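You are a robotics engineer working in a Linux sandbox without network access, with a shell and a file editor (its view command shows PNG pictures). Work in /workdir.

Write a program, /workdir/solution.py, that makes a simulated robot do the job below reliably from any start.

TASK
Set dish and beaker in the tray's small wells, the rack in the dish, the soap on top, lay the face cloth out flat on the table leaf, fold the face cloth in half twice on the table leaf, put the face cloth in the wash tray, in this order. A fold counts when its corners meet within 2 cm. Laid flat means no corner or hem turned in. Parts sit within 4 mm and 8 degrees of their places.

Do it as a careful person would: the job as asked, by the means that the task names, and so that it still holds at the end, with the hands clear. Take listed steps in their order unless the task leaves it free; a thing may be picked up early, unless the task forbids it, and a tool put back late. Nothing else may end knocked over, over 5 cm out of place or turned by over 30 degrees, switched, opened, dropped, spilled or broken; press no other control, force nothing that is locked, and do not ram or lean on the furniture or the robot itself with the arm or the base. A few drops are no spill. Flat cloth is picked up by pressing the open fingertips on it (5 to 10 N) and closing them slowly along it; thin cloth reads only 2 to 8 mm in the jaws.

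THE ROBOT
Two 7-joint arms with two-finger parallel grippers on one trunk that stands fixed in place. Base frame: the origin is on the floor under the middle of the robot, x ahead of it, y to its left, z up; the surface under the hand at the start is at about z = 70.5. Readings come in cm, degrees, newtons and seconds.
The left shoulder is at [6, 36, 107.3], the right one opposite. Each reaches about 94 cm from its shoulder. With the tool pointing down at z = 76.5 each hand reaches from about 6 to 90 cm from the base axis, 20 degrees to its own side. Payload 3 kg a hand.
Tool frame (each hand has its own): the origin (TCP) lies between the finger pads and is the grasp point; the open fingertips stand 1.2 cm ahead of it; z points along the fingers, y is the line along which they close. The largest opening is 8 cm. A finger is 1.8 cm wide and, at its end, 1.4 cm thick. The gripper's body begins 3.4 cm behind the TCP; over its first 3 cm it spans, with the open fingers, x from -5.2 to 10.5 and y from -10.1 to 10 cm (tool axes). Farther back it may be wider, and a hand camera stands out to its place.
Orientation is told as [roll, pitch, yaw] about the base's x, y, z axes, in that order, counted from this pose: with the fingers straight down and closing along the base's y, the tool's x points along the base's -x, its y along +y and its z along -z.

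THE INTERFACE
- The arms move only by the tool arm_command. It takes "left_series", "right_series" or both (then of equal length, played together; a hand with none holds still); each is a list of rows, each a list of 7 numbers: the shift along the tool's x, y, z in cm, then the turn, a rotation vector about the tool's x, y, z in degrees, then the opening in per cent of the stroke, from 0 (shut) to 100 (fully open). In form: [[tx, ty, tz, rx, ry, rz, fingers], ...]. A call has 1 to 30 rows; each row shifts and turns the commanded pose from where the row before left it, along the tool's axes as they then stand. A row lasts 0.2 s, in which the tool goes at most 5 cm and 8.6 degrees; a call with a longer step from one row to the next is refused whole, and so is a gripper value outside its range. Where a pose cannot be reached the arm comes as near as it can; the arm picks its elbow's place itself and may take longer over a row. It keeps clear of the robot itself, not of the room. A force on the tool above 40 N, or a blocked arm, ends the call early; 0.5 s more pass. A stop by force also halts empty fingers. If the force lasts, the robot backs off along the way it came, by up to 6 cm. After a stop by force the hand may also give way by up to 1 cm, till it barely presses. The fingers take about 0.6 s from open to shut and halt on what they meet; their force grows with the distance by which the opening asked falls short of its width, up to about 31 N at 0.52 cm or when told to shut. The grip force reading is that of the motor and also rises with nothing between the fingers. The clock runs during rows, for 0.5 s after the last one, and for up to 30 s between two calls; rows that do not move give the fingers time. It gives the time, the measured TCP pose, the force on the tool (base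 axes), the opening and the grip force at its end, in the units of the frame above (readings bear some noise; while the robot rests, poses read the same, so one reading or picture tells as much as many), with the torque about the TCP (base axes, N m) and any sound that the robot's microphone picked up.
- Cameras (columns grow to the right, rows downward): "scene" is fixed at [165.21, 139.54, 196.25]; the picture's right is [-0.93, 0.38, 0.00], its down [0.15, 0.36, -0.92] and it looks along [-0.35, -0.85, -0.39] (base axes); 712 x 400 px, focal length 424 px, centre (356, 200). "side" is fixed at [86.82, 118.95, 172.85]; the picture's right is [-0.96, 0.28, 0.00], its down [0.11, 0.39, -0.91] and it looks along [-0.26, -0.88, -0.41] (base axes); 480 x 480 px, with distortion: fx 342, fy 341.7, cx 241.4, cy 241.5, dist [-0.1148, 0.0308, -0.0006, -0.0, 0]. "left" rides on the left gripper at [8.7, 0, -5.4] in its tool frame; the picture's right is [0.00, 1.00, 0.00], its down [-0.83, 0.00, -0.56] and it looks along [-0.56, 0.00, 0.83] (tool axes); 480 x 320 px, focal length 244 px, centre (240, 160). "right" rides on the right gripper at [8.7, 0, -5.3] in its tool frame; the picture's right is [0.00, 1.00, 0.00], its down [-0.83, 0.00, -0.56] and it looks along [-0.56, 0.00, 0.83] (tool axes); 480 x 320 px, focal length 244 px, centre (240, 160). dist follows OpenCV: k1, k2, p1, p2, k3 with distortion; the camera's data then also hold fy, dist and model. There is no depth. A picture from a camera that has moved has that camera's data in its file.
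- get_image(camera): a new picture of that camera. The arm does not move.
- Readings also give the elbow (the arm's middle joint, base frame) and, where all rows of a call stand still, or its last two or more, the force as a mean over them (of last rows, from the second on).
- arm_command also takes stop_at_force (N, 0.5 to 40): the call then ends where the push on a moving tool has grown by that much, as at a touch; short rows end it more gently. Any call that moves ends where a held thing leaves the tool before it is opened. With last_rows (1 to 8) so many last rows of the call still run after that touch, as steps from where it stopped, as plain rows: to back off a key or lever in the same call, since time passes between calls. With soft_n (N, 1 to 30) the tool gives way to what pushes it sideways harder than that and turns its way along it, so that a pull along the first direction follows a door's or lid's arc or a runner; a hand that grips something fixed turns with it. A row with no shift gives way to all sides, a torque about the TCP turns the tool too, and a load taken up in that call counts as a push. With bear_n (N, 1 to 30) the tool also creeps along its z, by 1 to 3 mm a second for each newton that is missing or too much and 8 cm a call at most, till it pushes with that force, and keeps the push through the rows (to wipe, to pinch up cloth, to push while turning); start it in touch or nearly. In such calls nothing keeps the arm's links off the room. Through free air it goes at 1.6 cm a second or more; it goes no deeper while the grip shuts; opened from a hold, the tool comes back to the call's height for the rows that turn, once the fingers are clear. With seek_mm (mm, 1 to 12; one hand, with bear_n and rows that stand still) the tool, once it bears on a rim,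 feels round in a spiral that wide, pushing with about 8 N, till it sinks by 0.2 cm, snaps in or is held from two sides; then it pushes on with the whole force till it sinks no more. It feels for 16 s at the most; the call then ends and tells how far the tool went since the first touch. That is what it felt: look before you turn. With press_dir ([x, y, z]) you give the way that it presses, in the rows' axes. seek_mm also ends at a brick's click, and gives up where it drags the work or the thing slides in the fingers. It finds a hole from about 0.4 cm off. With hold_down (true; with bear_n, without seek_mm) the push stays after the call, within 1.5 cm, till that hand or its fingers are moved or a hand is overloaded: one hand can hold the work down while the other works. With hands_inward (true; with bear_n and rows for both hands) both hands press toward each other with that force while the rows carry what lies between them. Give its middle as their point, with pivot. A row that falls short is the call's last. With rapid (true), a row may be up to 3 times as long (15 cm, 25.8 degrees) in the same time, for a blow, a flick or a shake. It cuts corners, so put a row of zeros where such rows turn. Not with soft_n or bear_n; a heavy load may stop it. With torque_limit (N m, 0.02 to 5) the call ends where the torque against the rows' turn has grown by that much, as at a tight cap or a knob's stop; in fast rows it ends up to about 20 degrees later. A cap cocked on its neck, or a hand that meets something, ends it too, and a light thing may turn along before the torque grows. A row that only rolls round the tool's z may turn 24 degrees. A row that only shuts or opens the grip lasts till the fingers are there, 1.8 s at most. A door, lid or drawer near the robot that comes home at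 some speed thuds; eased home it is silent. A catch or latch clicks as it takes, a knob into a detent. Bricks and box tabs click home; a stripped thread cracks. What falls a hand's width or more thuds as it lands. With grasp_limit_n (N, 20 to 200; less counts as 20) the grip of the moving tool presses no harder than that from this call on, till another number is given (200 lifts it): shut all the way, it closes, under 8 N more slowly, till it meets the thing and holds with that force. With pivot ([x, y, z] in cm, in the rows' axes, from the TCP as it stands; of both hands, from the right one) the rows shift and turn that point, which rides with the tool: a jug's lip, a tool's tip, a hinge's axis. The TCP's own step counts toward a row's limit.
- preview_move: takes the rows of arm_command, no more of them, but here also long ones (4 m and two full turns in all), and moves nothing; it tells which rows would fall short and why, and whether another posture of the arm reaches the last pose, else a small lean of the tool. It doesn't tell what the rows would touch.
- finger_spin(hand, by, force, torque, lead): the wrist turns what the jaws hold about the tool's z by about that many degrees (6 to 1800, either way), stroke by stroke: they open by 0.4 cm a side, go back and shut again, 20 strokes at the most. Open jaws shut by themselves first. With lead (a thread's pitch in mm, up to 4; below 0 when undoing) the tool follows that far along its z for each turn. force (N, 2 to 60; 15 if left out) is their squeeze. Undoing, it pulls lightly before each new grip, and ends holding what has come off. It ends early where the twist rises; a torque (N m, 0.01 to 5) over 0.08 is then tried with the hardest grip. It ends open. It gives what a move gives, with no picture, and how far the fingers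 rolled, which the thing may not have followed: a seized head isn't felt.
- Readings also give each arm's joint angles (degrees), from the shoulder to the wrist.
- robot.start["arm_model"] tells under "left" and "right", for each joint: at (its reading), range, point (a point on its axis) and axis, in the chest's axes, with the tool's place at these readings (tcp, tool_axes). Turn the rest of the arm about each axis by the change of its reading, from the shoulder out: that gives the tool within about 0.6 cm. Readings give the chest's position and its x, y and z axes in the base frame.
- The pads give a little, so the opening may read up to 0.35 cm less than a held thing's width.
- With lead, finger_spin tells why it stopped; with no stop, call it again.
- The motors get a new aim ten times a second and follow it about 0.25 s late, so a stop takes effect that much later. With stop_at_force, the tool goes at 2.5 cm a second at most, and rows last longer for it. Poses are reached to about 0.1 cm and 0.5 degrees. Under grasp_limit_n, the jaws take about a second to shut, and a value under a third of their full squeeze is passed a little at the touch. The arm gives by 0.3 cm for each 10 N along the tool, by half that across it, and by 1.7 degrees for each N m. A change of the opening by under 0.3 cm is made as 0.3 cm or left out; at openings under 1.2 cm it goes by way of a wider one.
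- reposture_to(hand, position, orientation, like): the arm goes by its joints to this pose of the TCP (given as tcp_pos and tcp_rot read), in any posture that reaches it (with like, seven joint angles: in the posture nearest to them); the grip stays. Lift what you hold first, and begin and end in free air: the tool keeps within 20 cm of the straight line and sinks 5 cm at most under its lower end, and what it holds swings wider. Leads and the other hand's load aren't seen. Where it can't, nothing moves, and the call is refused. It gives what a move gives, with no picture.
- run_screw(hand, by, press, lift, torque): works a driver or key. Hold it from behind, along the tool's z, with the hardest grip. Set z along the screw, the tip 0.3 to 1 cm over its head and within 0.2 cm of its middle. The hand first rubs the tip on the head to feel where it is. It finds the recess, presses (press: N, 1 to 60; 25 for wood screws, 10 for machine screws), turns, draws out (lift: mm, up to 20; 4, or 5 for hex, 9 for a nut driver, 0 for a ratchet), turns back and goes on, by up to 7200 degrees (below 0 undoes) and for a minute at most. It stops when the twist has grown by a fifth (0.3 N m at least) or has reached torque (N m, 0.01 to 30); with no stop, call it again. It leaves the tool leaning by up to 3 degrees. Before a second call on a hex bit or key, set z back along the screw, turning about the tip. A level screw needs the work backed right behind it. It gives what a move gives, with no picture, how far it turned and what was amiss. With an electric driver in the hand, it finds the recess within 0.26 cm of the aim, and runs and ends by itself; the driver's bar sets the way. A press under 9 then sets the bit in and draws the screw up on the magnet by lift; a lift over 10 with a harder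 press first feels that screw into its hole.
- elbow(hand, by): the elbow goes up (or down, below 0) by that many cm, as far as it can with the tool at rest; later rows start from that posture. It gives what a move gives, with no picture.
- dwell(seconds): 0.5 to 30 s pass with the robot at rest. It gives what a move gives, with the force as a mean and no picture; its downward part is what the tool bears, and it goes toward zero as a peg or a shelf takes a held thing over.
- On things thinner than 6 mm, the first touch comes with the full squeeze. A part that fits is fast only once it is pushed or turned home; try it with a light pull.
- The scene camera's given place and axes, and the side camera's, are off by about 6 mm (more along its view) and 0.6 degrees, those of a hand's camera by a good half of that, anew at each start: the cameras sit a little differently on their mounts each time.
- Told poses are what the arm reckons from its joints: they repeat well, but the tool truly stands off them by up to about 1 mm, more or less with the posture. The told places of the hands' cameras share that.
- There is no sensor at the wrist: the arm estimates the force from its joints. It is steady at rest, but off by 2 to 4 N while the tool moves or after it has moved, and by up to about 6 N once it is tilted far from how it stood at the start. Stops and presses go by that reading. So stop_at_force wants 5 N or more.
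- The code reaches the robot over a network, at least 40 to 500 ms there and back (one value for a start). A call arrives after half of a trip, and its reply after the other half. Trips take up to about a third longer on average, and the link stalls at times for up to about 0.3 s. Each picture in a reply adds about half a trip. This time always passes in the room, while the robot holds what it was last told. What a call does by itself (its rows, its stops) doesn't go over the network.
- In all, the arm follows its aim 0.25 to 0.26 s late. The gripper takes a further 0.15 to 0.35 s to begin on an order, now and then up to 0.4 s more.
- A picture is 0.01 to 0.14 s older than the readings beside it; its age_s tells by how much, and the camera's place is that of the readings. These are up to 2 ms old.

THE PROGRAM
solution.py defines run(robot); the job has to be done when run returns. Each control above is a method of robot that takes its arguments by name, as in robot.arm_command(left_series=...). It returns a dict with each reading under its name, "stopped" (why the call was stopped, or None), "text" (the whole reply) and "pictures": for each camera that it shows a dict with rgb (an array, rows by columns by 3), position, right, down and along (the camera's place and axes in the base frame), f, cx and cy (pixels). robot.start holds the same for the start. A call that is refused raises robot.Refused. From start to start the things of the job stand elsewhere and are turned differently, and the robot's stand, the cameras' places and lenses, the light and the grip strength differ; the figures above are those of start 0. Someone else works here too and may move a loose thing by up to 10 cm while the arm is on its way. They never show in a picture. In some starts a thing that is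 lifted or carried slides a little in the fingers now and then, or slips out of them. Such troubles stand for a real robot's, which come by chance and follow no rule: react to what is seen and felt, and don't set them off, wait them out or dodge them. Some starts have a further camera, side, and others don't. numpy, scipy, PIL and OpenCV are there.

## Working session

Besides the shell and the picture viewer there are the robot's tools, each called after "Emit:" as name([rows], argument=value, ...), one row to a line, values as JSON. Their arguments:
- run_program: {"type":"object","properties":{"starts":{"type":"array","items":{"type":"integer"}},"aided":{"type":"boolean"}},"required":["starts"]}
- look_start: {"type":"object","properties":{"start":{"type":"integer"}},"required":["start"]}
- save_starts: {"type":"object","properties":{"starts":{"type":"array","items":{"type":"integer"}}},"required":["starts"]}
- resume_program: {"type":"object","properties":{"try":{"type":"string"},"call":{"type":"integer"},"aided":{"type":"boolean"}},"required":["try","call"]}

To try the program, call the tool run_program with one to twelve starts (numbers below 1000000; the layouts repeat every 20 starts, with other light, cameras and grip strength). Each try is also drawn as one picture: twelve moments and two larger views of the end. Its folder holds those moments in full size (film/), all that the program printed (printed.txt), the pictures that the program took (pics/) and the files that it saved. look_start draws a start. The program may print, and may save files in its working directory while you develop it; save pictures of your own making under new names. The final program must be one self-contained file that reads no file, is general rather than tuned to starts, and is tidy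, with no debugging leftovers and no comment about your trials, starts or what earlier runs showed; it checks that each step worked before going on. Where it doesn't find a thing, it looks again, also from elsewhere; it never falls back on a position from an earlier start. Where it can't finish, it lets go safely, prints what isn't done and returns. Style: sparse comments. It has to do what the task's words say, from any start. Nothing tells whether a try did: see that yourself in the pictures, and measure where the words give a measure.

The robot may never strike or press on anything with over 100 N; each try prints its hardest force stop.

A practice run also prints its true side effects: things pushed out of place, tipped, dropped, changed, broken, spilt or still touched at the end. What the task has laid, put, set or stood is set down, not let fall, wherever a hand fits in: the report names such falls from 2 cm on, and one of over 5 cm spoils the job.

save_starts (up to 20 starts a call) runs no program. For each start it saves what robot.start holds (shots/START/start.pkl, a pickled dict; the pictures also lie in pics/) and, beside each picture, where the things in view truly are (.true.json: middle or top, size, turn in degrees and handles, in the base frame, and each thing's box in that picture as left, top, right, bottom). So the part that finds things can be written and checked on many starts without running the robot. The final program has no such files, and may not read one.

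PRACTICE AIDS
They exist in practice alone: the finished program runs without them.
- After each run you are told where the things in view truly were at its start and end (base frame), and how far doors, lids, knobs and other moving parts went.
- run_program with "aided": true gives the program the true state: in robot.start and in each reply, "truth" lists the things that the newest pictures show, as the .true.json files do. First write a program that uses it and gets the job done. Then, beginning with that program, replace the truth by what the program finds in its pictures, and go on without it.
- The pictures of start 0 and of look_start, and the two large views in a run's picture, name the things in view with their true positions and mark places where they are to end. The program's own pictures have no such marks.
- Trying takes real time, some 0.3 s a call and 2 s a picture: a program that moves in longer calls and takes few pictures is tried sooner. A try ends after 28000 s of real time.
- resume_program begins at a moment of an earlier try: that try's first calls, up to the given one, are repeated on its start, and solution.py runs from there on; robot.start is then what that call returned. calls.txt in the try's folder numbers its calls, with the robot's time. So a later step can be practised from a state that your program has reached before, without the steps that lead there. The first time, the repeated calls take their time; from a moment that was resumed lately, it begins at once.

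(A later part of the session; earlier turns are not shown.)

```bash
cd /workdir && ls && wc -l src/*.py solution.py && cat b.sh && cat src/w1.py 2>/dev/null || cat w1.py
```

```text
__pycache__
b.sh
calln.py
cstat.py
dev.py
dev2.py
f1.py
f1r.py
f2.py
fstat.py
lm.py
mock.py
mont.py
pics
pv.py
res.py
runs
shots
solution.py
src
start0
sumr.py
t1.py
t2.py
t3.py
t4.py
t5.py
t6.py
t7.py
tools_list.py
v
   112 src/00_head.py
   290 src/10_vision.py
   213 src/20_motion.py
   379 src/30_parts.py
   545 src/40_cloth.py
    23 src/90_run.py
    56 src/base0.py
    29 src/clog.py
    31 src/devwrap.py
    33 src/e1.py
    17 src/e10.py
     1 src/e11.py
    30 src/e12.py
    17 src/e13.py
    31 src/e14.py
    24 src/e15.py
    31 src/e16.py
    24 src/e2.py
    24 src/e3.py
    30 src/e4.py
    21 src/e5.py
    41 src/e6.py
    23 src/e7.py
    18 src/e8.py
    20 src/e9.py
     9 src/ecommon.py
     5 src/r0.py
    31 src/w1.py
     8 src/w2.py
  1653 solution.py
  3769 total
#!/bin/sh
cd /workdir/src && cat 00_head.py 10_vision.py 20_motion.py 30_parts.py $( [ -f 40_cloth.py ] && echo 40_cloth.py ) devwrap.py "$@" > ../solution.py && python3 -m py_compile ../solution.py
_misfit=Parts.misfit
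def misfit(self,shape,below):
    r=_misfit(self,shape,below); log('misfit',shape.name,below,*(r or [None])); return r
Parts.misfit=misfit
_sits=Parts.sits
def sits(self,shape):
    r=_sits(self,shape); log('sits',shape.name,r,self.poses[shape].foot-self.seat_pose(shape).foot,self.poses[shape].yaw); return r
Parts.sits=sits
_find=Parts.find
def find(self,shape):
    _find(self,shape); p=self.poses[shape]; print('find',shape.name,p.foot.round(1),round(p.yaw),round(p.tilt))
Parts.find=find
_sv=Parts.survey
def survey(self):
    _sv(self); log('survey',*[(s.name,p.foot.round(2).tolist(),round(p.yaw,1)) for s,p in self.poses.items()])
Parts.survey=survey
_ft=Parts.find_tray
def find_tray(self):
    again=TRAY in self.poses; _ft(self)
    if again: print('find_tray',_tag(),self.tray.foot.round(2))
Parts.find_tray=find_tray
_pa=Cloth.put_away
def put_away(self):
    log('## parts done',self.arms.state['clock']); _pa(self); print('done',self.arms.state['clock'],int(time.time()-_T0))
Cloth.put_away=put_away
_ovv=Cloth.overview
def overview(self,*a):
    if time.time()-_T0>CAP*60: raise Failed('dev time cap')
    return _ovv(self,*a)
Cloth.overview=overview
CAP=40
```

```bash
cd /workdir && cat src/00_head.py src/20_motion.py src/90_run.py
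```

```text
"""Set up the wash tray: seat the small parts, then spread, fold and stow the face cloth.

Lengths are in cm and angles in degrees, in the robot's base frame.
"""
from collections import namedtuple
from contextlib import suppress
from copy import copy
from itertools import product

import cv2
import numpy as np
from scipy import ndimage
from scipy.optimize import least_squares
from scipy.spatial.transform import Rotation

TABLE = 70.5
HANDS = ("left", "right")
SIDE = {"left": 1.0, "right": -1.0}
OTHER = {"left": "right", "right": "left"}
UP = np.array([0.0, 0.0, 1.0])

STROKE = 8.0
TIP = 1.25
CAMERA_AT = np.array([8.7, 0.0, -5.35])
CAMERA_ALONG = np.array([-0.562, 0.0, 0.827])
CAMERA_DOWN = np.array([-0.827, 0.0, -0.562])
NADIR_PITCH = 34.0

Shape = namedtuple("Shape", "name colour length width height corner bevel glossy")
TRAY = Shape("tray", "tan", 29.0, 21.0, 2.0, 1.1, 0.1, False)
DISH = Shape("dish", "blue", 9.0, 5.8, 2.4, 0.5, 0.1, True)
BEAKER = Shape("beaker", "blue", 5.4, 5.4, 8.0, 2.7, 0.05, True)
RACK = Shape("rack", "brown", 7.8, 4.6, 1.6, 0.15, 0.08, False)
SOAP = Shape("soap", "yellow", 6.8, 4.2, 2.2, 0.5, 0.4, False)
OBLONG_WELL = Shape("oblong well", "hole", 9.2, 6.0, 1.4, 0.1, 0.0, True)
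ROUND_WELL = Shape("round well", "hole", 5.6, 5.6, 1.4, 2.8, 0.0, True)

# Hue (angle of log B/G against log R/G), its tolerance, and the least saturation.
COLOURS = {
    "blue": (143, 32, 0.22),
    "green": (-147, 30, 0.2),
    "yellow": (-74, 11, 0.2),
    "tan": (-61, 13, 0.28),
    "brown": (-37, 17, 0.24),
}


class Failed(Exception):
    """A step that could not be completed."""


def unit(v):
    v = np.asarray(v, float)
    return v / max(np.linalg.norm(v), 1e-9)


def dist(a, b):
    return float(np.linalg.norm(np.asarray(a)[:2] - np.asarray(b)[:2]))


def heading(v):
    return float(np.degrees(np.arctan2(v[1], v[0])))


def direction(angle):
    return np.array([np.cos(np.radians(angle)), np.sin(np.radians(angle))])


def across(v):
    return np.array([-v[1], v[0]])


def wrap(angle, period=360.0):
    return (angle + period / 2) % period - period / 2


def at(xy, z):
    return np.array([xy[0], xy[1], z], float)


def turn(axis, angle):
    return Rotation.from_rotvec(unit(axis) * np.radians(angle)).as_matrix()


def tool_axes(yaw=0.0, pitch=0.0, roll=0.0):
    angles = Rotation.from_euler("xyz", [roll, pitch, yaw], degrees=True)
    return angles.as_matrix() @ np.diag([-1.0, 1.0, -1.0])


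class Pose:
    """Where a rigid thing is: the middle of its underside, and its axes."""

    def __init__(self, foot, axes):
        self.foot = np.array(foot, float)
        self.axes = turn(UP, axes) if np.isscalar(axes) else axes

    @property
    def yaw(self):
        return heading(self.axes[:, 0])

    @property
    def tilt(self):
        return float(np.degrees(np.arccos(np.clip(self.axes[2, 2], -1, 1))))

    def point(self, local):
        return self.foot + np.asarray(local, float) @ self.axes.T

    def nudged(self, delta):
        spin = Rotation.from_rotvec(np.radians(delta[3:])).as_matrix()
        return Pose(self.point(delta[:3]), self.axes @ spin)


# ---------------------------------------------------------------- arms

SHORTEST, LONGEST = 23.3, 69.0


def shoulder(hand):
    return np.array([6.0, 36.0 * SIDE[hand], 107.3])


def twist(hand, position, axes):
    """The tool's yaw, unwrapped to the side on which the wrist joint can get there."""
    middle = heading(position - shoulder(hand)) - 45 * SIDE[hand]
    return middle + wrap(heading(axes[:, 1]) - 90 - middle)


def stretch(hand, position, axes):
    """The distance from the shoulder to the wrist."""
    z = axes[:, 2]
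    back = shoulder(hand) - position + 20.7 * z
    return np.linalg.norm(back - 8.8 * unit(back - (back @ z) * z))


def strain(hand, position, axes):
    """Below 0 where the arm reaches the pose with room to spare; grows with the shortfall."""
    roll = twist(hand, position, axes) - heading(position - shoulder(hand)) + 45 * SIDE[hand]
    return max(stretch(hand, position, axes) - LONGEST, (abs(roll) - 148) / 3)


def leant(hand, position, axes, hinge=None, longest=LONGEST):
    """The pose, leant as little as keeps the arm from being cramped or overstretched."""
    outward = at(across(position[:2] - shoulder(hand)[:2]), 0)
    hinge = outward if hinge is None else hinge * np.sign(hinge @ outward)
    cramped = stretch(hand, position, axes) < SHORTEST
    for lean in range(26):
        leaning = turn(hinge, lean if cramped else -lean) @ axes
        if SHORTEST <= stretch(hand, position, leaning) <= longest:
            break
    return position, leaning


def blend(hand, start, end, share):
    """A pose part of the way between two, turning the way round that the wrist allows."""
    yaws = [twist(hand, *pose) for pose in (start, end)]
    first, last = (turn(UP, -yaw) @ pose[1] for yaw, pose in zip(yaws, (start, end)))
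    swing = Rotation.from_matrix(last @ first.T).as_rotvec()
    lean = Rotation.from_rotvec(share * swing).as_matrix()
    axes = turn(UP, yaws[0] + share * (yaws[1] - yaws[0])) @ lean @ first
    return start[0] + share * (end[0] - start[0]), axes


def angle_between(first, second):
    return float(np.degrees(Rotation.from_matrix(first.T @ second).magnitude()))


def vantage(hand, target, distance, yaw, pitch, roll=0.0):
    """The tool pose that shows a point from as steeply above as the arm's reach allows."""
    poses = []
    for lean in np.arange(pitch, -30, -7):
        axes = tool_axes(yaw, lean, roll)
        camera = target - distance * (axes @ (CAMERA_ALONG - 0.12 * CAMERA_DOWN))
        poses.append((camera - axes @ CAMERA_AT, axes))
    return min(poses, key=lambda pose: max(strain(hand, *pose), 0))


def parked(hand):
    return np.array([40.0, 52.0 * SIDE[hand], 100.0]), tool_axes()


class Arms:
    """Moves, grips and pictures in base coordinates."""

    def __init__(self, robot):
        self.robot = robot
        self.state = dict(robot.start)
        self.opening = {hand: self.gap(hand) for hand in HANDS}
        self.cameras = {hand: Camera() for hand in HANDS}
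        self.easy = {hand: list(self.state[hand + "_joint angles"]) for hand in HANDS}

    def pose(self, hand):
        roll, pitch, yaw = self.state[hand + "_tcp_rot"]
        return np.array(self.state[hand + "_tcp_pos"], float), tool_axes(yaw, pitch, roll)

    def gap(self, hand):
        return self.state[hand + "_finger_gap"]

    def force(self, hand):
        return np.array(self.state[hand + "_force"], float)

    def look(self, hand):
        picture = self.robot.get_image(camera=hand)["pictures"][hand]
        return View(picture, self.cameras[hand], self.gap(hand))

    def send(self, rows, **options):
        """Play rows; False if something ended them early."""
        for first in range(0, len(next(iter(rows.values()))), 30):
            series = {hand + "_series": r[first:first + 30] for hand, r in rows.items()}
            try:
                self.state.update(self.robot.arm_command(**series, **options))
            except self.robot.Refused as refusal:
                raise Failed(f"a move was refused: {refusal}")
            if self.state["stopped"]:
                return False
        return True

    def percent(self, hand):
        return float(np.clip(100 * self.opening[hand] / STROKE, 0, 100))

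    def move(self, paths, speed=4.5, ease=1.0, settle=0, **options):
        """Take hands along equally long lists of poses, at `speed` cm a row.

        Returns whether they all arrived.
        """
        paths = {hand: [self.pose(hand)] + list(path) for hand, path in paths.items()}
        for hand, path in paths.items():
            paths[hand] = path[:1] + [leant(hand, *blend(hand, a, b, share), longest=np.inf)
                                      for a, b in zip(path, path[1:]) for share in np.arange(1, 11) / 10]
        legs = 1e-4
        for hand, path in paths.items():
            legs = np.maximum(legs, [
                max(np.linalg.norm(b[0] - a[0]) / speed,
                    angle_between(a[1], blend(hand, a, b, 0.1)[1]) / 0.75)
                for a, b in zip(path, path[1:])])
        knots = np.r_[0, np.cumsum(legs)]
        count = int(np.ceil(knots[-1] + ease))
        pace = np.minimum(1, np.minimum(np.arange(1, count + 1), np.arange(count, 0, -1)) / (ease + 1))
        while knots[-1] > pace.sum():
            pace = np.insert(pace, len(pace) // 2, min(1, pace.max() + 1 / (ease + 1)))
        places = np.interp(np.cumsum(pace) / pace.sum() * knots[-1], knots, np.arange(len(knots)))
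        rows = {}
        for hand, path in paths.items():
            rows[hand], (position, axes) = [], path[0]
            for place in np.r_[places, [places[-1]] * settle]:
                leg = min(int(place), len(path) - 2)
                goal, goal_axes = blend(hand, path[leg], path[leg + 1], place - leg)
                spin = Rotation.from_matrix(axes.T @ goal_axes).as_rotvec(degrees=True)
                rows[hand].append([*map(float, (goal - position) @ axes), *map(float, spin),
                                   self.percent(hand)])
                position, axes = goal, goal_axes
        return self.send(rows, **options) and all(
            np.linalg.norm(self.pose(hand)[0] - path[-1][0]) < 1.2
            and angle_between(self.pose(hand)[1], path[-1][1]) < 4 for hand, path in paths.items())

    def grip(self, openings, rows=3, drift=None, **options):
        """Bring the fingers to these openings (cm) evenly over so many rows, while the hands drift."""
        series = {hand: [] for hand in openings}
        for hand, opening in openings.items():
            step = (drift[hand] @ self.pose(hand)[1] / rows).tolist() if drift else [0.0] * 3
            for self.opening[hand] in np.linspace(self.gap(hand), opening, rows + 1)[1:]:
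                series[hand].append(step + [0.0] * 3 + [self.percent(hand)])
        return self.send(series, **options)

    def shift(self, shifts, **options):
        return self.move({hand: [(self.pose(hand)[0] + by, self.pose(hand)[1])]
                          for hand, by in shifts.items()}, **options)

    def travel(self, goals, height=TABLE + 13, **options):
        """Go to poses with empty hands, keeping above `height` on the way."""
        paths = {}
        for hand, (goal, goal_axes) in goals.items():
            position, axes = self.pose(hand)
            paths[hand] = [(at(position, max(position[2], height)), axes),
                           (at(goal, max(goal[2], height)), goal_axes), (goal, goal_axes)]
        return self.move(paths, **options)

    def reach(self, goals):
        """Travel; where the arms get in a tangle, unwind them and try once more."""
        if self.travel(goals):
            return True
        for hand in sorted(HANDS, key=lambda hand: -SIDE[hand] * self.pose(hand)[0][1]):
            position, axes = self.pose(hand)
            self.move({hand: [(at((max(position[0], 42), position[1]), max(position[2], TABLE + 28)), axes)]})
            if self.pose(hand)[0][2] > TABLE + 22:
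                with suppress(self.robot.Refused):
                    self.state.update(self.robot.reposture_to(
                        hand=hand, position=parked(hand)[0].tolist(), orientation=[0, 0, 0], like=self.easy[hand]))
        return self.travel(goals)

    def go(self, hand, goal):
        """Send one empty hand to a pose while the other one makes room."""
        goals = {hand: goal}
        if dist(self.pose(OTHER[hand])[0], parked(OTHER[hand])[0]) > 2:
            goals[OTHER[hand]] = parked(OTHER[hand])
        return self.reach(goals)

    def inspect(self, hand, target, distance, yaw=0.0, pitch=NADIR_PITCH):
        self.opening[hand] = STROKE
        self.go(hand, vantage(hand, target, distance, yaw, pitch))
        return self.look(hand)

    def lower(self, hand, z, speed=0.3):
        """Go straight down to a height or to a touch; returns how far it fell short.

        The force reading is noisy, so a touch counts only if it is felt twice.
        """
        position, axes = self.pose(hand)
        short = np.inf
        for limit in (6, 7, 8, 9):
            self.move({hand: [(at(position, z), axes)]}, speed=speed, ease=0, stop_at_force=limit)
            before, short = short, self.pose(hand)[0][2] - z
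            if short < 0.2 or before - short < 0.25:
                break
        return short

    def withdraw(self):
        """Set down whatever is still held, and take the hands out of the way."""
        holding = {hand: self.pose(hand) for hand in HANDS if self.opening[hand] == 0}
        if holding:
            self.move({hand: [(at(position, TABLE + TIP + 1), axes)] for hand, (position, axes) in holding.items()},
                      speed=0.5, ease=0, stop_at_force=8)
            self.grip({hand: min(self.gap(hand) + 2, STROKE) for hand in holding})
        self.reach({hand: parked(hand) for hand in HANDS})


# ---------------------------------------------------------------- the job

CLOTH_STEPS = ("lay the face cloth flat", "fold it once", "fold it again", "put it in the tray")


def run(robot):
    arms = Arms(robot)
    parts = Parts(arms)
    cloth = Cloth(arms, parts)
    try:
        parts.survey()
        for shape in SEATS:
            parts.seat(shape)
        cloth.put_away()
        for shape in (BEAKER, SOAP):
            parts.confirm(shape)
    except Failed as failure:
        undone = [f"seat the {shape.name}" for shape in SEATS if shape not in parts.seated]
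        undone += CLOTH_STEPS[cloth.reached + 1:]
        print(f"Stopped: {failure}. Not done: {', '.join(undone) or 'the last look at the tray'}.")
    finally:
        with suppress(Failed):
            arms.withdraw()
```

```bash
cd /workdir && cat src/40_cloth.py
```

```text
# ---------------------------------------------------------------- the face cloth: seeing it

CLOTH_SIDE = 29.7
LAYER = 0.4

# A point of the cloth's outline: `along` is its place on the way round, `flaw` grows
# the less it looks like one of the cloth's own corners lying flat.
Corner = namedtuple("Corner", "tip outward angle along flaw")


def line_through(points):
    middle = points.mean(axis=0)
    way = np.linalg.svd(points - middle)[2][0]
    return middle, way * np.sign(way @ (points[-1] - points[0]) or 1)


def meeting(first, second):
    """Where two lines, each a point and a direction, cross."""
    normal = across(second[1])
    return first[0] + first[1] * ((second[0] - first[0]) @ normal) / (first[1] @ normal or 1e-9)


class Patch:
    """The cloth's outline at height z, as far as the views agree on it."""

    SPACING = 0.25

    def __init__(self, views, low, high, z):
        self.grid = grid = Grid(low, high, 0.15)
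        green, seen = grid.merge(views, z, lambda v: v.colour("green"))
        green = cv2.GaussianBlur((green * (seen > 0.5)).astype(np.float32), (0, 0), 1)
        solid = (green > np.where(seen > 1.5, 0.62, 0.5)).astype(np.uint8)
        contours = cv2.findContours(solid, cv2.RETR_EXTERNAL, cv2.CHAIN_APPROX_NONE)[0]
        contour = max(contours, key=cv2.contourArea, default=np.zeros((1, 1, 2), np.int32))
        self.mask = cv2.fillPoly(np.zeros_like(solid), [contour], 1) > 0
        self.area = self.mask.sum() * grid.step ** 2
        self.middle = grid.xy[self.mask].mean(axis=0)
        self.whole = bool((seen[ndimage.binary_dilation(self.mask, iterations=4)] > 0.5).all())
        first, last = (grid.merge([view], z, lambda v: v.colour("green"))[0] for view in (views[0], views[-1]))
        self.parallax = abs(first - last) * (seen > 1.9)
        light = np.log(grid.merge(views, z, lambda v: v.smooth[..., 1])[0] + 0.02).astype(np.float32)
        self.shading = cv2.GaussianBlur(light, (0, 0), 1.5)
        self.inner = ndimage.binary_erosion(self.mask, iterations=5)
        self.rucked = self.shadow_area(views, z)

        points = ndimage.gaussian_filter1d(grid.low + grid.step * contour[:, 0, ::-1], 1.5, axis=0, mode="wrap")
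        if (across(points.T).T * np.roll(points, -1, axis=0)).sum() < 0:
            points = points[::-1]
        closed = np.vstack([points, points[:1]])
        way = np.r_[0, np.cumsum(np.linalg.norm(np.diff(closed, axis=0), axis=1))]
        self.length = way[-1]
        self.along = np.arange(0, self.length + 1e-6, self.SPACING)
        self.points = np.c_[np.interp(self.along, way, closed[:, 0]), np.interp(self.along, way, closed[:, 1])]
        back, ahead = self.points - self.point(self.along - 1.25), self.point(self.along + 1.25) - self.points
        self.bend = np.degrees(np.arctan2((across(back.T).T * ahead).sum(axis=1), (back * ahead).sum(axis=1)))

    def shadow_area(self, views, z):
        """The area, well inside the outline, where the light changes as it does at a ruck or a hem."""
        steep = False
        for view in views:
            light, seen = self.grid.merge([view], z, lambda v: v.smooth[..., 1])
            slope = ndimage.gaussian_gradient_magnitude(np.log(light + 0.02), 1.5) / self.grid.step
            steep |= (slope > 0.33) & (ndimage.minimum_filter(seen, 11) > 0.99)
        return (steep & ndimage.binary_erosion(self.mask, iterations=13)).sum() * self.grid.step ** 2

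    def point(self, along):
        return self.points[np.round(np.asarray(along) / self.SPACING).astype(int) % len(self.points)]

    def features(self, along):
        """The outline near a place, read as two straight sides that meet."""
        spot = self.point(along)
        sides = [self.point(along + sign * np.linspace(0.8, 3.8, 13)) for sign in (-1, 1)]
        lines = [line_through(side) for side in sides]
        angle = (heading(lines[0][1]) - heading(lines[1][1])) % 360
        tip = meeting(*lines) if 35 < angle < 135 else spot
        wavy = max(abs((side - middle) @ across(way)).max() for side, (middle, way) in zip(sides, lines))
        radius = np.linalg.norm(self.grid.xy - spot, axis=2)
        raised = self.parallax[radius < 3.5].sum() * self.grid.step ** 2 / 7
        shades = self.shading[self.inner & (radius < 4.5)]
        return (tip if dist(tip, spot) < 0.9 else spot, -direction(heading(lines[1][1]) + angle / 2), angle,
                dist(tip, spot), wavy, raised, shades.std() if len(shades) > 20 else 0.3)

    def corner_at(self, along):
        tip, outward, angle, blunt, wavy, raised, uneven = self.features(along)
        flaw = (min(max(abs(angle - 88) - 8, 0) / 15, 2.5) + 2 * min(max(blunt - 0.6, 0), 0.7)
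                + 4 * max(wavy - 0.12, 0) + 2 * max(raised - 0.2, 0) + 6 * max(uneven - 0.06, 0))
        return Corner(tip, outward, angle, along, flaw)

    def corners(self):
        bend = ndimage.gaussian_filter1d(self.bend, 1, mode="wrap")
        peaks = (bend == ndimage.maximum_filter1d(bend, 15, mode="wrap")) & (bend > 35)
        return [self.corner_at(along) for along in self.along[peaks]]

    def holds(self):
        """The corners, and points along the rest of the outline, that could be pinched."""
        corners = self.corners()
        others = [self.corner_at(along) for along in np.arange(0, self.length, 2.0)
                  if all(abs(wrap(along - corner.along, self.length)) > 3.5 for corner in corners)]
        return corners, [point for point in others if point.angle < 200]

    def kinks(self, first, second):
        """The length of the shorter way round between two corners, and its sharpest bend."""
        span = wrap(second.along - first.along, self.length)
        inside = abs(wrap(self.along - first.along - span / 2, self.length)) < abs(span) / 2 - 2.5
        return abs(span), abs(self.bend[inside]).max(initial=0)

    def quad(self):
        """The corners of the four-sided figure that fits the outline, and the worst misfit.

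        They run near left, near right, far right, far left.
        """
        box = cv2.boxPoints(cv2.minAreaRect(self.points.astype(np.float32))).astype(float)
        box = np.array(sorted(box, key=lambda p: (heading(p - box.mean(axis=0)) - 90) % 360))
        for _ in range(2):
            lines = []
            for start, end in zip(box, np.roll(box, -1, axis=0)):
                way, length = unit(end - start), dist(start, end)
                place, depth = (self.points - start) @ way, (self.points - start) @ across(way)
                near = (abs(place - length / 2) < length / 2 - 1.2) & (depth < 3)
                lines.append(line_through(self.points[near]) if near.sum() > 5 else (start, way))
            box = np.array([meeting(lines[k - 1], lines[k]) for k in range(4)])
        rim = np.linspace(box, np.roll(box, -1, axis=0), 40).reshape(-1, 1, 2)
        gaps = np.linalg.norm(rim - self.points, axis=2)
        return box, max(gaps.min(axis=1).max(), gaps.min(axis=0).max())


def side_lengths(quad):
    """Of the near, right, far and left sides."""
    return np.linalg.norm(np.roll(quad, -1, axis=0) - quad, axis=1)


# ---------------------------------------------------------------- the face cloth: handling it

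# How far in from the edge a pinch is made, how wide it starts, and through how many layers.
Pinch = namedtuple("Pinch", "inset opening layers")
CORNER_PINCH = Pinch(2.2, 3.8, 1)
TOP_PINCH = Pinch(2.2, 3.3, 1)
HEM_PINCH = Pinch(1.7, 3.8, 1)
END_PINCH = Pinch(2.6, 4.2, 2)
SPINE_PINCH = Pinch(3.9, 6.5, 4)
TOUCH = TABLE + TIP + 0.3
# The stages of the work, and the width and depth of the outline at each.
FLAT, HALVED, QUARTERED, STOWED = range(4)
OUTLINES = {FLAT: (29.4, 29.4), HALVED: (30.0, 15.0), QUARTERED: (15.3, 15.1), STOWED: (14.3, 15.2)}
TAUT_WIDTH = 25.5
# The hands' way as they lay the cloth: along the sweep from the leaf's middle, and height.
# The level stretch drags the lower hem a little, so that it trails instead of tucking under.
HANGING = (-20.0, 32.0)
SWEEP = ((-18.5, 26.0), (-10.5, 25.2), (-2.3, 19.5), (6.3, 10.3), (10.7, 5.0), (13.4, 2.3))


def widened(pinch, extra):
    return Pinch(pinch.inset + extra / 2, pinch.opening + extra, pinch.layers)


def facing(outward):
    """Tool axes that close across this direction, with the camera on its side."""
    return tool_axes(heading(outward) + 180)


def corner_grip(hand, corner, pinch=CORNER_PINCH):
    """The tool pose that pinches up a ridge along a corner's diagonal."""
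    axes = facing(corner.outward)
    return leant(hand, at(corner.tip - pinch.inset * corner.outward, TOUCH), axes, axes[:, 1])


def arm_gap(positions):
    """Least distance, seen from above, between one hand and the other hand's arm."""
    return min(np.linalg.norm(np.linspace(shoulder(hand)[:2], positions[hand], 30)
                              - positions[OTHER[hand]], axis=1).min() for hand in HANDS)


def arch(start, end, height):
    """Points of a half wave from one point over to another."""
    angles = np.linspace(0, np.pi, 11)[1:]
    shares = (1 - np.cos(angles)) / 4 + angles / (2 * np.pi)
    return start + np.outer(shares, end - start) + np.outer(height * np.sin(angles), UP)


class Cloth:
    """Spreads, folds and stows the face cloth."""

    def __init__(self, arms, parts):
        self.arms, self.parts = arms, parts
        self.middle = None
        self.reached = -1
        self.released = []
        self.lays = 0

    @property
    def home(self):
        """The middle of the place on the leaf where the cloth is spread."""
        return np.array([self.parts.leaf_x, self.parts.tray.foot[1] - 35])

    @property
    def well(self):
        return self.parts.tray.point([*LARGE_WELL, 0])[:2]

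    # ---- looking

    def views_of(self, spot, distance):
        """Pictures of a spot from both sides."""
        arms, target = self.arms, at(spot + (0.5, 0), TABLE)
        arms.opening.update(left=STROKE, right=STROKE)
        poses = {hand: vantage(hand, target, distance, 0, NADIR_PITCH, -SIDE[hand] * 26) for hand in HANDS}
        arms.reach(poses)
        return [arms.look(hand) for hand in HANDS]

    def overview(self, layers=1):
        """Find the whole cloth, first where it was last seen."""
        for spot in (self.middle, self.home, self.home - (0, 30), self.home + (0, 20)):
            for _ in range(2):
                patch = Patch(self.views_of(spot, 42), spot - 40, spot + 40, TABLE + 0.3 + (layers - 1) * LAYER / 2)
                if patch.area < 60:
                    break
                if patch.whole and dist(patch.middle, spot) < 12:
                    self.middle = patch.middle
                    return patch
                spot = patch.middle
        raise Failed("the face cloth was not found")

    def close_up(self, hand, spot, layers=1):
        return Patch([self.arms.look(hand)], spot - 12, spot + 12, TABLE + 0.3 + (layers - 1) * LAYER / 2)

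    def stage(self, patch):
        """How far the work on the cloth has come; None if it lies in no neat shape."""
        quad, misfit = patch.quad()
        if abs(quad - self.well).max() < 10:
            neat = misfit < 2 and patch.rucked < 8 and abs(side_lengths(quad) - OUTLINES[STOWED] * 2).max() < 2.2
            return STOWED if neat else None
        if misfit > 1.3 or patch.rucked > 2.5:
            return None
        on_leaf = abs(quad[:, 0] - self.home[0]).max() < 18.5 and quad[:, 1].max() < self.home[1] + 17
        for stage in (FLAT, HALVED, QUARTERED) if on_leaf else (QUARTERED,):
            sides = OUTLINES[stage]
            if abs(side_lengths(quad) - sides * 2).max() < 1.6 and abs(patch.area - np.prod(sides)) < 6 + 0.033 * np.prod(sides):
                return stage
        return None

    # ---- gripping

    def hover(self, grips, pinch):
        self.arms.opening.update({hand: pinch.opening for hand in grips})
        goals = {hand: parked(hand) for hand in HANDS}
        goals.update({hand: (position + 8 * UP, axes) for hand, (position, axes) in grips.items()})
        return self.arms.reach(goals)

    def pinch(self, grips, pinch, inward):
        """Press the open fingertips on the cloth and close them along it; whether all hands hold it.

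        The hands give way inward as they close, so that the rest of the cloth stays where it is.
        """
        arms, rise = self.arms, (pinch.layers - 1) * LAYER + 0.6
        arms.move({hand: [(position + (rise + 2.5) * UP, axes)] for hand, (position, axes) in grips.items()}, speed=2)
        arms.move({hand: [(position + rise * UP, axes)] for hand, (position, axes) in grips.items()},
                  speed=0.5, ease=0, stop_at_force=12)
        for _ in range(4):
            arms.grip({hand: pinch.opening for hand in grips}, rows=5, bear_n=7)
            on_cloth = all(arms.pose(hand)[0][2] > TABLE + TIP + 0.09 for hand in grips)
            if not on_cloth or all(arms.force(hand)[2] > 3.5 for hand in grips):
                break
        if on_cloth:
            stroke = (pinch.opening - 0.5 * pinch.layers) / 2
            drift = {hand: at(inward[hand], 0) * abs(axes[:2, 1] @ inward[hand]) * stroke
                     for hand, (_, axes) in grips.items()}
            arms.grip({hand: 1.0 + 0.4 * pinch.layers for hand in grips}, rows=6, drift=drift, bear_n=7)
            for _ in range(3):
                if arms.grip({hand: 0 for hand in grips}, rows=3, bear_n=7):
                    break
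            if all(arms.gap(hand) > 0.38 * pinch.layers - 0.12 for hand in grips):
                return True
        self.let_go(grips, pinch)
        return False

    def take_corners(self, corners, inward, pinch, grip=corner_grip):
        """Pinch a corner with each of the hands named, after a close look at it."""
        if not self.hover({hand: grip(hand, corner, pinch) for hand, corner in corners.items()}, pinch):
            return False
        grips = {}
        for hand, corner in corners.items():
            patch = self.close_up(hand, corner.tip)
            if patch.area < 10:
                return False
            nearest = patch.corner_at(patch.along[np.linalg.norm(patch.points - corner.tip, axis=1).argmin()])
            seen = min(patch.corners() + [nearest], key=lambda c: dist(c.tip, corner.tip) + 1.5 * (c is nearest))
            if dist(seen.tip, corner.tip) > 2 or seen.outward @ corner.outward < 0.7:
                return False
            grips[hand] = grip(hand, seen, pinch)
        return self.pinch(grips, pinch, inward)

    def seize(self, corners, inward, pinch):
        """Take corners; after a miss, once more with a wider pinch."""
        return any(self.take_corners(corners, inward, widened(pinch, extra)) for extra in (0, 0.7))

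    def let_go(self, hands, pinch):
        self.released = [self.arms.pose(hand)[0] for hand in hands]
        self.arms.grip({hand: pinch.opening - 0.8 for hand in hands}, rows=1)
        self.arms.shift({hand: 7 * UP for hand in hands}, speed=2)

    def carry(self, paths, pinch, speed=2.2, settle=0):
        """Move the pinched cloth. If that ends early, set down what is still held."""
        arms = self.arms
        if arms.move(paths, speed=speed, settle=settle) and all(arms.gap(hand) > 0.15 for hand in paths):
            return True
        goals = {}
        for hand in paths:
            position, axes = arms.pose(hand)
            if arms.gap(hand) > 0.15:
                spot = self.on_leaf(position[:2]) if position[2] > TABLE + 10 else position
                goals[hand] = [(at(spot, min(position[2], TOUCH + 3)), axes)]
        if goals:
            arms.move(goals, speed=2.2)
        self.let_go(paths, pinch)
        return False

    def on_leaf(self, spot):
        return np.clip(spot, self.home - (9, 25), self.home + (9, 12))

    # ---- spreading

    def grip_cost(self, hand, corner):
        """Endless where the pinch would be off the leaf or too near the seated parts."""
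        position, axes = corner_grip(hand, corner)
        tall = np.array([self.parts.seat_pose(shape).foot for shape in (BEAKER, SOAP)])
        room = box_distance((tall - at(position, TABLE)) @ tool_axes(heading(axes[:, 1]) - 90), *BODY_PLAN).min()
        brink = abs(position[0] - self.home[0]) - 15.5
        if brink > 1.8 or room < 4:
            return np.inf
        return corner.flaw + 3 * max(strain(hand, position, axes), 0) + max(brink, 0)

    def repeat_cost(self, *corners):
        """Taking hold just where the hands last let go would only repeat that move."""
        return 3.0 * all(any(dist(corner.tip, spot) < 5 for spot in self.released) for corner in corners)

    def best_hold(self, patch, bias):
        """The hand and the point of the outline for a one-handed move."""
        corners, others = patch.holds()
        options = [(self.grip_cost(hand, point) + self.repeat_cost(point) + bias(hand, point) + toll, hand, point)
                   for points, toll in ((corners, 0), (others, 8)) for hand, point in product(HANDS, points)]
        cost, hand, point = min(options, key=lambda option: option[0])
        if np.isinf(cost):
            raise Failed("the face cloth lies where it cannot be pinched safely")
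        return hand, point

    def best_pair(self, patch):
        """The two points of the outline, by hand, that most likely are the ends of one hem."""
        points = sum(patch.holds(), [])
        costs = {hand: [self.grip_cost(hand, point) for point in points] for hand in HANDS}
        options = []
        for (left, left_cost), (right, right_cost) in product(*(zip(points, costs[hand]) for hand in HANDS)):
            room = arm_gap({"left": left.tip - 2 * left.outward, "right": right.tip - 2 * right.outward})
            if room > 17:
                span, kink = patch.kinks(left, right)
                cost = min(max(abs(span - CLOTH_SIDE) - 1.5, 0) / 3, 3) + min(max(kink - 20, 0) / 25, 1.5)
                cost += left_cost + right_cost + max(21 - room, 0) / 3 + self.repeat_cost(left, right)
                options.append((cost, {"left": left, "right": right}))
        return min(options, key=lambda option: option[0], default=(np.inf, None))

    def pull(self, patch):
        """Draw the likeliest corner out from the heap."""
        hand, corner = self.best_hold(patch, lambda hand, point: dist(shoulder(hand), point.tip) / 200)
        if not self.seize({hand: corner}, {hand: -corner.outward}, CORNER_PINCH):
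            return
        position, axes = self.arms.pose(hand)
        spots = self.home + np.array(list(product(range(-11, 12), range(-22, 14))))
        goal = min(spots, key=lambda spot: dist(spot, position) + 3 * max(strain(hand, at(spot, TOUCH), axes), 0)
                   + 3 * max(dist(position, patch.middle) + 8 - dist(spot, patch.middle), 0))
        path = [position + 3 * UP, at(goal, TOUCH + 3.5), at(goal, TOUCH + 1)]
        if self.carry({hand: [(point, axes) for point in path]}, CORNER_PINCH):
            self.let_go([hand], CORNER_PINCH)
        self.middle = patch.middle + (goal - position[:2]) / 2

    def shake_out(self, patch):
        """Let the cloth hang from the top layer of a corner, then trail it down along the leaf.

        Folding leaves the loose corners at the near right, so that side comes first.
        """
        hand, corner = self.best_hold(patch, lambda hand, point: 2 * (hand == "left") + 0.12 * point.tip.sum())
        if not self.seize({hand: corner}, {hand: -corner.outward}, TOP_PINCH):
            return
        (position, axes), trailing = self.arms.pose(hand), facing((0, SIDE[hand]))
        lane = [self.home + (-2, -8 + SIDE[hand] * y) for y in range(-18, 21)]
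        lane = [spot for spot in lane if strain(hand, at(spot, TABLE + 35), trailing) < 0] or lane[-1:]
        path = [(at(position, TABLE + 22), axes)]
        path += [leant(hand, at(lane[0] + share * (lane[-1] - lane[0]), TABLE + height), trailing)
                 for share, height in ((0, 36), (0.2, 30), (0.6, 17), (1, 2.5))]
        if self.carry({hand: path}, CORNER_PINCH):
            self.let_go([hand], CORNER_PINCH)
        self.middle = (lane[0] + lane[-1]) / 2

    def lay(self, patch, corners):
        """Lift the cloth by two points, draw it taut between them and sweep it down on the leaf."""
        arms = self.arms
        inward = {hand: unit(corners[OTHER[hand]].tip - corners[hand].tip) for hand in HANDS}
        # A cloth that has been laid down double is taken by its top layer alone.
        if not self.seize(corners, inward, TOP_PINCH if self.lays and patch.area < 600 else CORNER_PINCH):
            return
        self.lays += 1
        left, right = (arms.pose(hand)[0][:2] for hand in HANDS)
        sweep = 1 if across(left - right) @ (patch.middle - right) > 0 else -1

        def poses(hand, stations):
            early = max(width - 27, 0) / 4
            return [leant(hand, at(self.home + (sweep * (way - early * (way + 20) / 17), 13 - width * (hand == "right")),
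                                   TABLE + height), facing((sweep, SIDE[hand]))) for way, height in stations]

        def tension():
            return (arms.force("right")[1] - arms.force("left")[1]) / 2

        width = min(dist(left, right), TAUT_WIDTH - 1.5)
        lifted = {hand: [(at(arms.pose(hand)[0], TABLE + 20), arms.pose(hand)[1])] + poses(hand, [HANGING])
                  for hand in HANDS}
        if not self.carry(lifted, CORNER_PINCH, speed=3, settle=3):
            return
        slack = min(tension(), 1.5)
        while tension() - slack < 2.2 and width < 37:
            width += 1.0 if width < 27 else 2.0
            if not self.carry({hand: poses(hand, [HANGING]) for hand in HANDS}, CORNER_PINCH, speed=1, settle=2):
                return
        if self.carry({hand: poses(hand, SWEEP) for hand in HANDS}, CORNER_PINCH):
            self.let_go(HANDS, CORNER_PINCH)
        self.middle = self.home

    def spread(self):
        pulls = idle = widest = 0
        for _ in range(30):
            patch = self.overview()
            if self.stage(patch) == FLAT:
                return patch
            idle, widest = 0 if patch.area > widest + 25 else idle + 1, max(widest, patch.area)
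            cost, corners = self.best_pair(patch)
            packed = patch.area < 300 and patch.quad()[1] < 1.6
            if packed or idle > 6 or (pulls > 1 and np.isinf(cost)):
                self.shake_out(patch)
                pulls = idle = widest = 0
            elif cost < (np.inf if pulls > 1 or (pulls and idle) or patch.area > 600 else 1.5 + 1.5 * pulls):
                self.lay(patch, corners)
                pulls = 0
            else:
                self.pull(patch)
                pulls += 1
        raise Failed("the face cloth could not be laid flat")

    # ---- folding

    def fold_once(self, patch, extra):
        """Bring the far corners over to the near ones."""
        quad = patch.quad()[0]
        way = (quad[0] + quad[1] - quad[2] - quad[3]) / 2
        ahead, left = -unit(way), unit(quad[0] + quad[3] - quad[1] - quad[2])
        far = {hand: Corner(tip, unit(ahead + SIDE[hand] * left), 90, 0, 0) for hand, tip in zip(HANDS, quad[:1:-1])}

        def hem_grip(hand, corner, pinch):
            return at(corner.tip - pinch.inset * ahead - 1.6 * SIDE[hand] * left, TOUCH), facing(SIDE[hand] * left)

        if not self.take_corners(far, {hand: -ahead for hand in HANDS}, widened(HEM_PINCH, extra), hem_grip):
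            return
        # The top layer is set a little to the right: on the inside of the second fold, it gains that back.
        way += (7.5 + 2 * extra) * ahead - 0.45 * left
        paths = {}
        for hand in HANDS:
            position, axes = self.arms.pose(hand)
            paths[hand] = [(point, axes) for point in arch(position, at(position[:2] + way, TOUCH + 2.6), 10.5)]
        if self.carry(paths, HEM_PINCH):
            self.let_go(HANDS, HEM_PINCH)
        self.middle = quad.mean(axis=0) - 6 * ahead

    def take_side(self, hand, quad, pinch):
        """Pinch the middle of the left side, after a close look at it."""
        spot, outward = (quad[0] + quad[3]) / 2, across(unit(quad[3] + quad[2] - quad[0] - quad[1]))
        axes = facing(across(outward))
        if not self.hover({hand: (at(spot - pinch.inset * outward, TOUCH + 2), axes)}, pinch):
            return False
        offsets = self.close_up(hand, spot, pinch.layers).points - spot
        beyond = (offsets @ outward)[(abs(offsets @ across(outward)) < 2.5) & (abs(offsets @ outward) < 3)]
        if len(beyond) < 8 or abs(np.median(beyond)) > 1.5:
            return False
        position = at(spot + (np.median(beyond) - pinch.inset) * outward, TOUCH)
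        return self.pinch({hand: (position, axes)}, pinch, {hand: -outward})

    def fold_again(self, patch, extra):
        """Bring the left end over to the right one."""
        quad = patch.quad()[0]
        if not self.take_side("right", quad, widened(END_PINCH, extra)):
            return
        position, axes = self.arms.pose("right")
        way = (quad[1] + quad[2] - quad[0] - quad[3]) / 2
        left = -unit(way)
        end = at(position[:2] + way + (8.65 + 1.5 * extra) * left, TOUCH + 4.4)
        # The hand rolls over with the flap, which would else stay curled back behind the fingers.
        path = [(point, turn(at(across(left), 0), -45 * min((k + 1) / 8, 1)) @ axes)
                for k, point in enumerate(arch(position, end, 9))]
        if self.carry({"right": path}, END_PINCH):
            self.let_go(["right"], END_PINCH)
        self.middle = quad.mean(axis=0) - 6 * left

    def brush(self, patch):
        """Where the top flap has stayed curled back, stroke it over; returns the new outline."""
        for opening in (STROKE, 0.6):
            quad = patch.quad()[0]
            if self.stage(patch) is not None or abs(side_lengths(quad) - OUTLINES[QUARTERED] * 2).max() > 3:
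                break
            end, left = (quad[1] + quad[2]) / 2, unit(quad[0] + quad[3] - quad[1] - quad[2])
            axes = facing(-left)
            path = [(at(end + back * left, TABLE + TIP + height), axes)
                    for back, height in ((11, 4.5), (10, 2.5), (7, 2.5), (4, 4.5), (1, 7))]
            self.arms.opening["right"] = opening
            if self.arms.go("right", path[0]):
                self.arms.move({"right": path[1:]}, speed=2.5)
            patch = self.overview(4)
        return patch

    def stow(self, patch, extra):
        """Take the folded cloth by its spine and slide it over the rim into the large well."""
        self.parts.follow_tray()
        if not self.take_side("left", patch.quad()[0], widened(SPINE_PINCH, extra)):
            return
        position, axes = self.arms.pose("left")
        path = [(at(position[:2] + (0, y), TABLE + height), axes) for y, height in ((2.5, 5.5), (7, 7))]
        path += [(at(self.well + (0, y), TABLE + height), tool_axes(self.parts.tray.yaw))
                 for y, height in ((-14, 7), (-2, 7), (2.5, 6), (3.7, 3.8))]
        if self.carry({"left": path}, SPINE_PINCH, speed=2):
            self.let_go(["left"], SPINE_PINCH)
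        self.middle = self.arms.pose("left")[0][:2] - (0, 3.7)

    def put_away(self):
        """Spread, fold and stow the cloth; where a step goes wrong, begin again."""
        self.middle = self.home + (-6, 4)
        for _ in range(4):
            patch, self.reached, misses = self.spread(), FLAT, 0
            while misses < 4:
                (self.fold_once, self.fold_again, self.stow)[self.reached](patch, 0.3 * misses)
                patch = self.overview(2 if self.reached == FLAT else 4)
                if self.reached == HALVED:
                    patch = self.brush(patch)
                stage = self.stage(patch)
                if stage not in (self.reached, self.reached + 1):
                    break
                self.reached, misses = stage, misses + 1 if stage == self.reached else 0
                if stage == STOWED:
                    return
            self.reached = -1
        raise Failed("the face cloth could not be folded and stowed")
```

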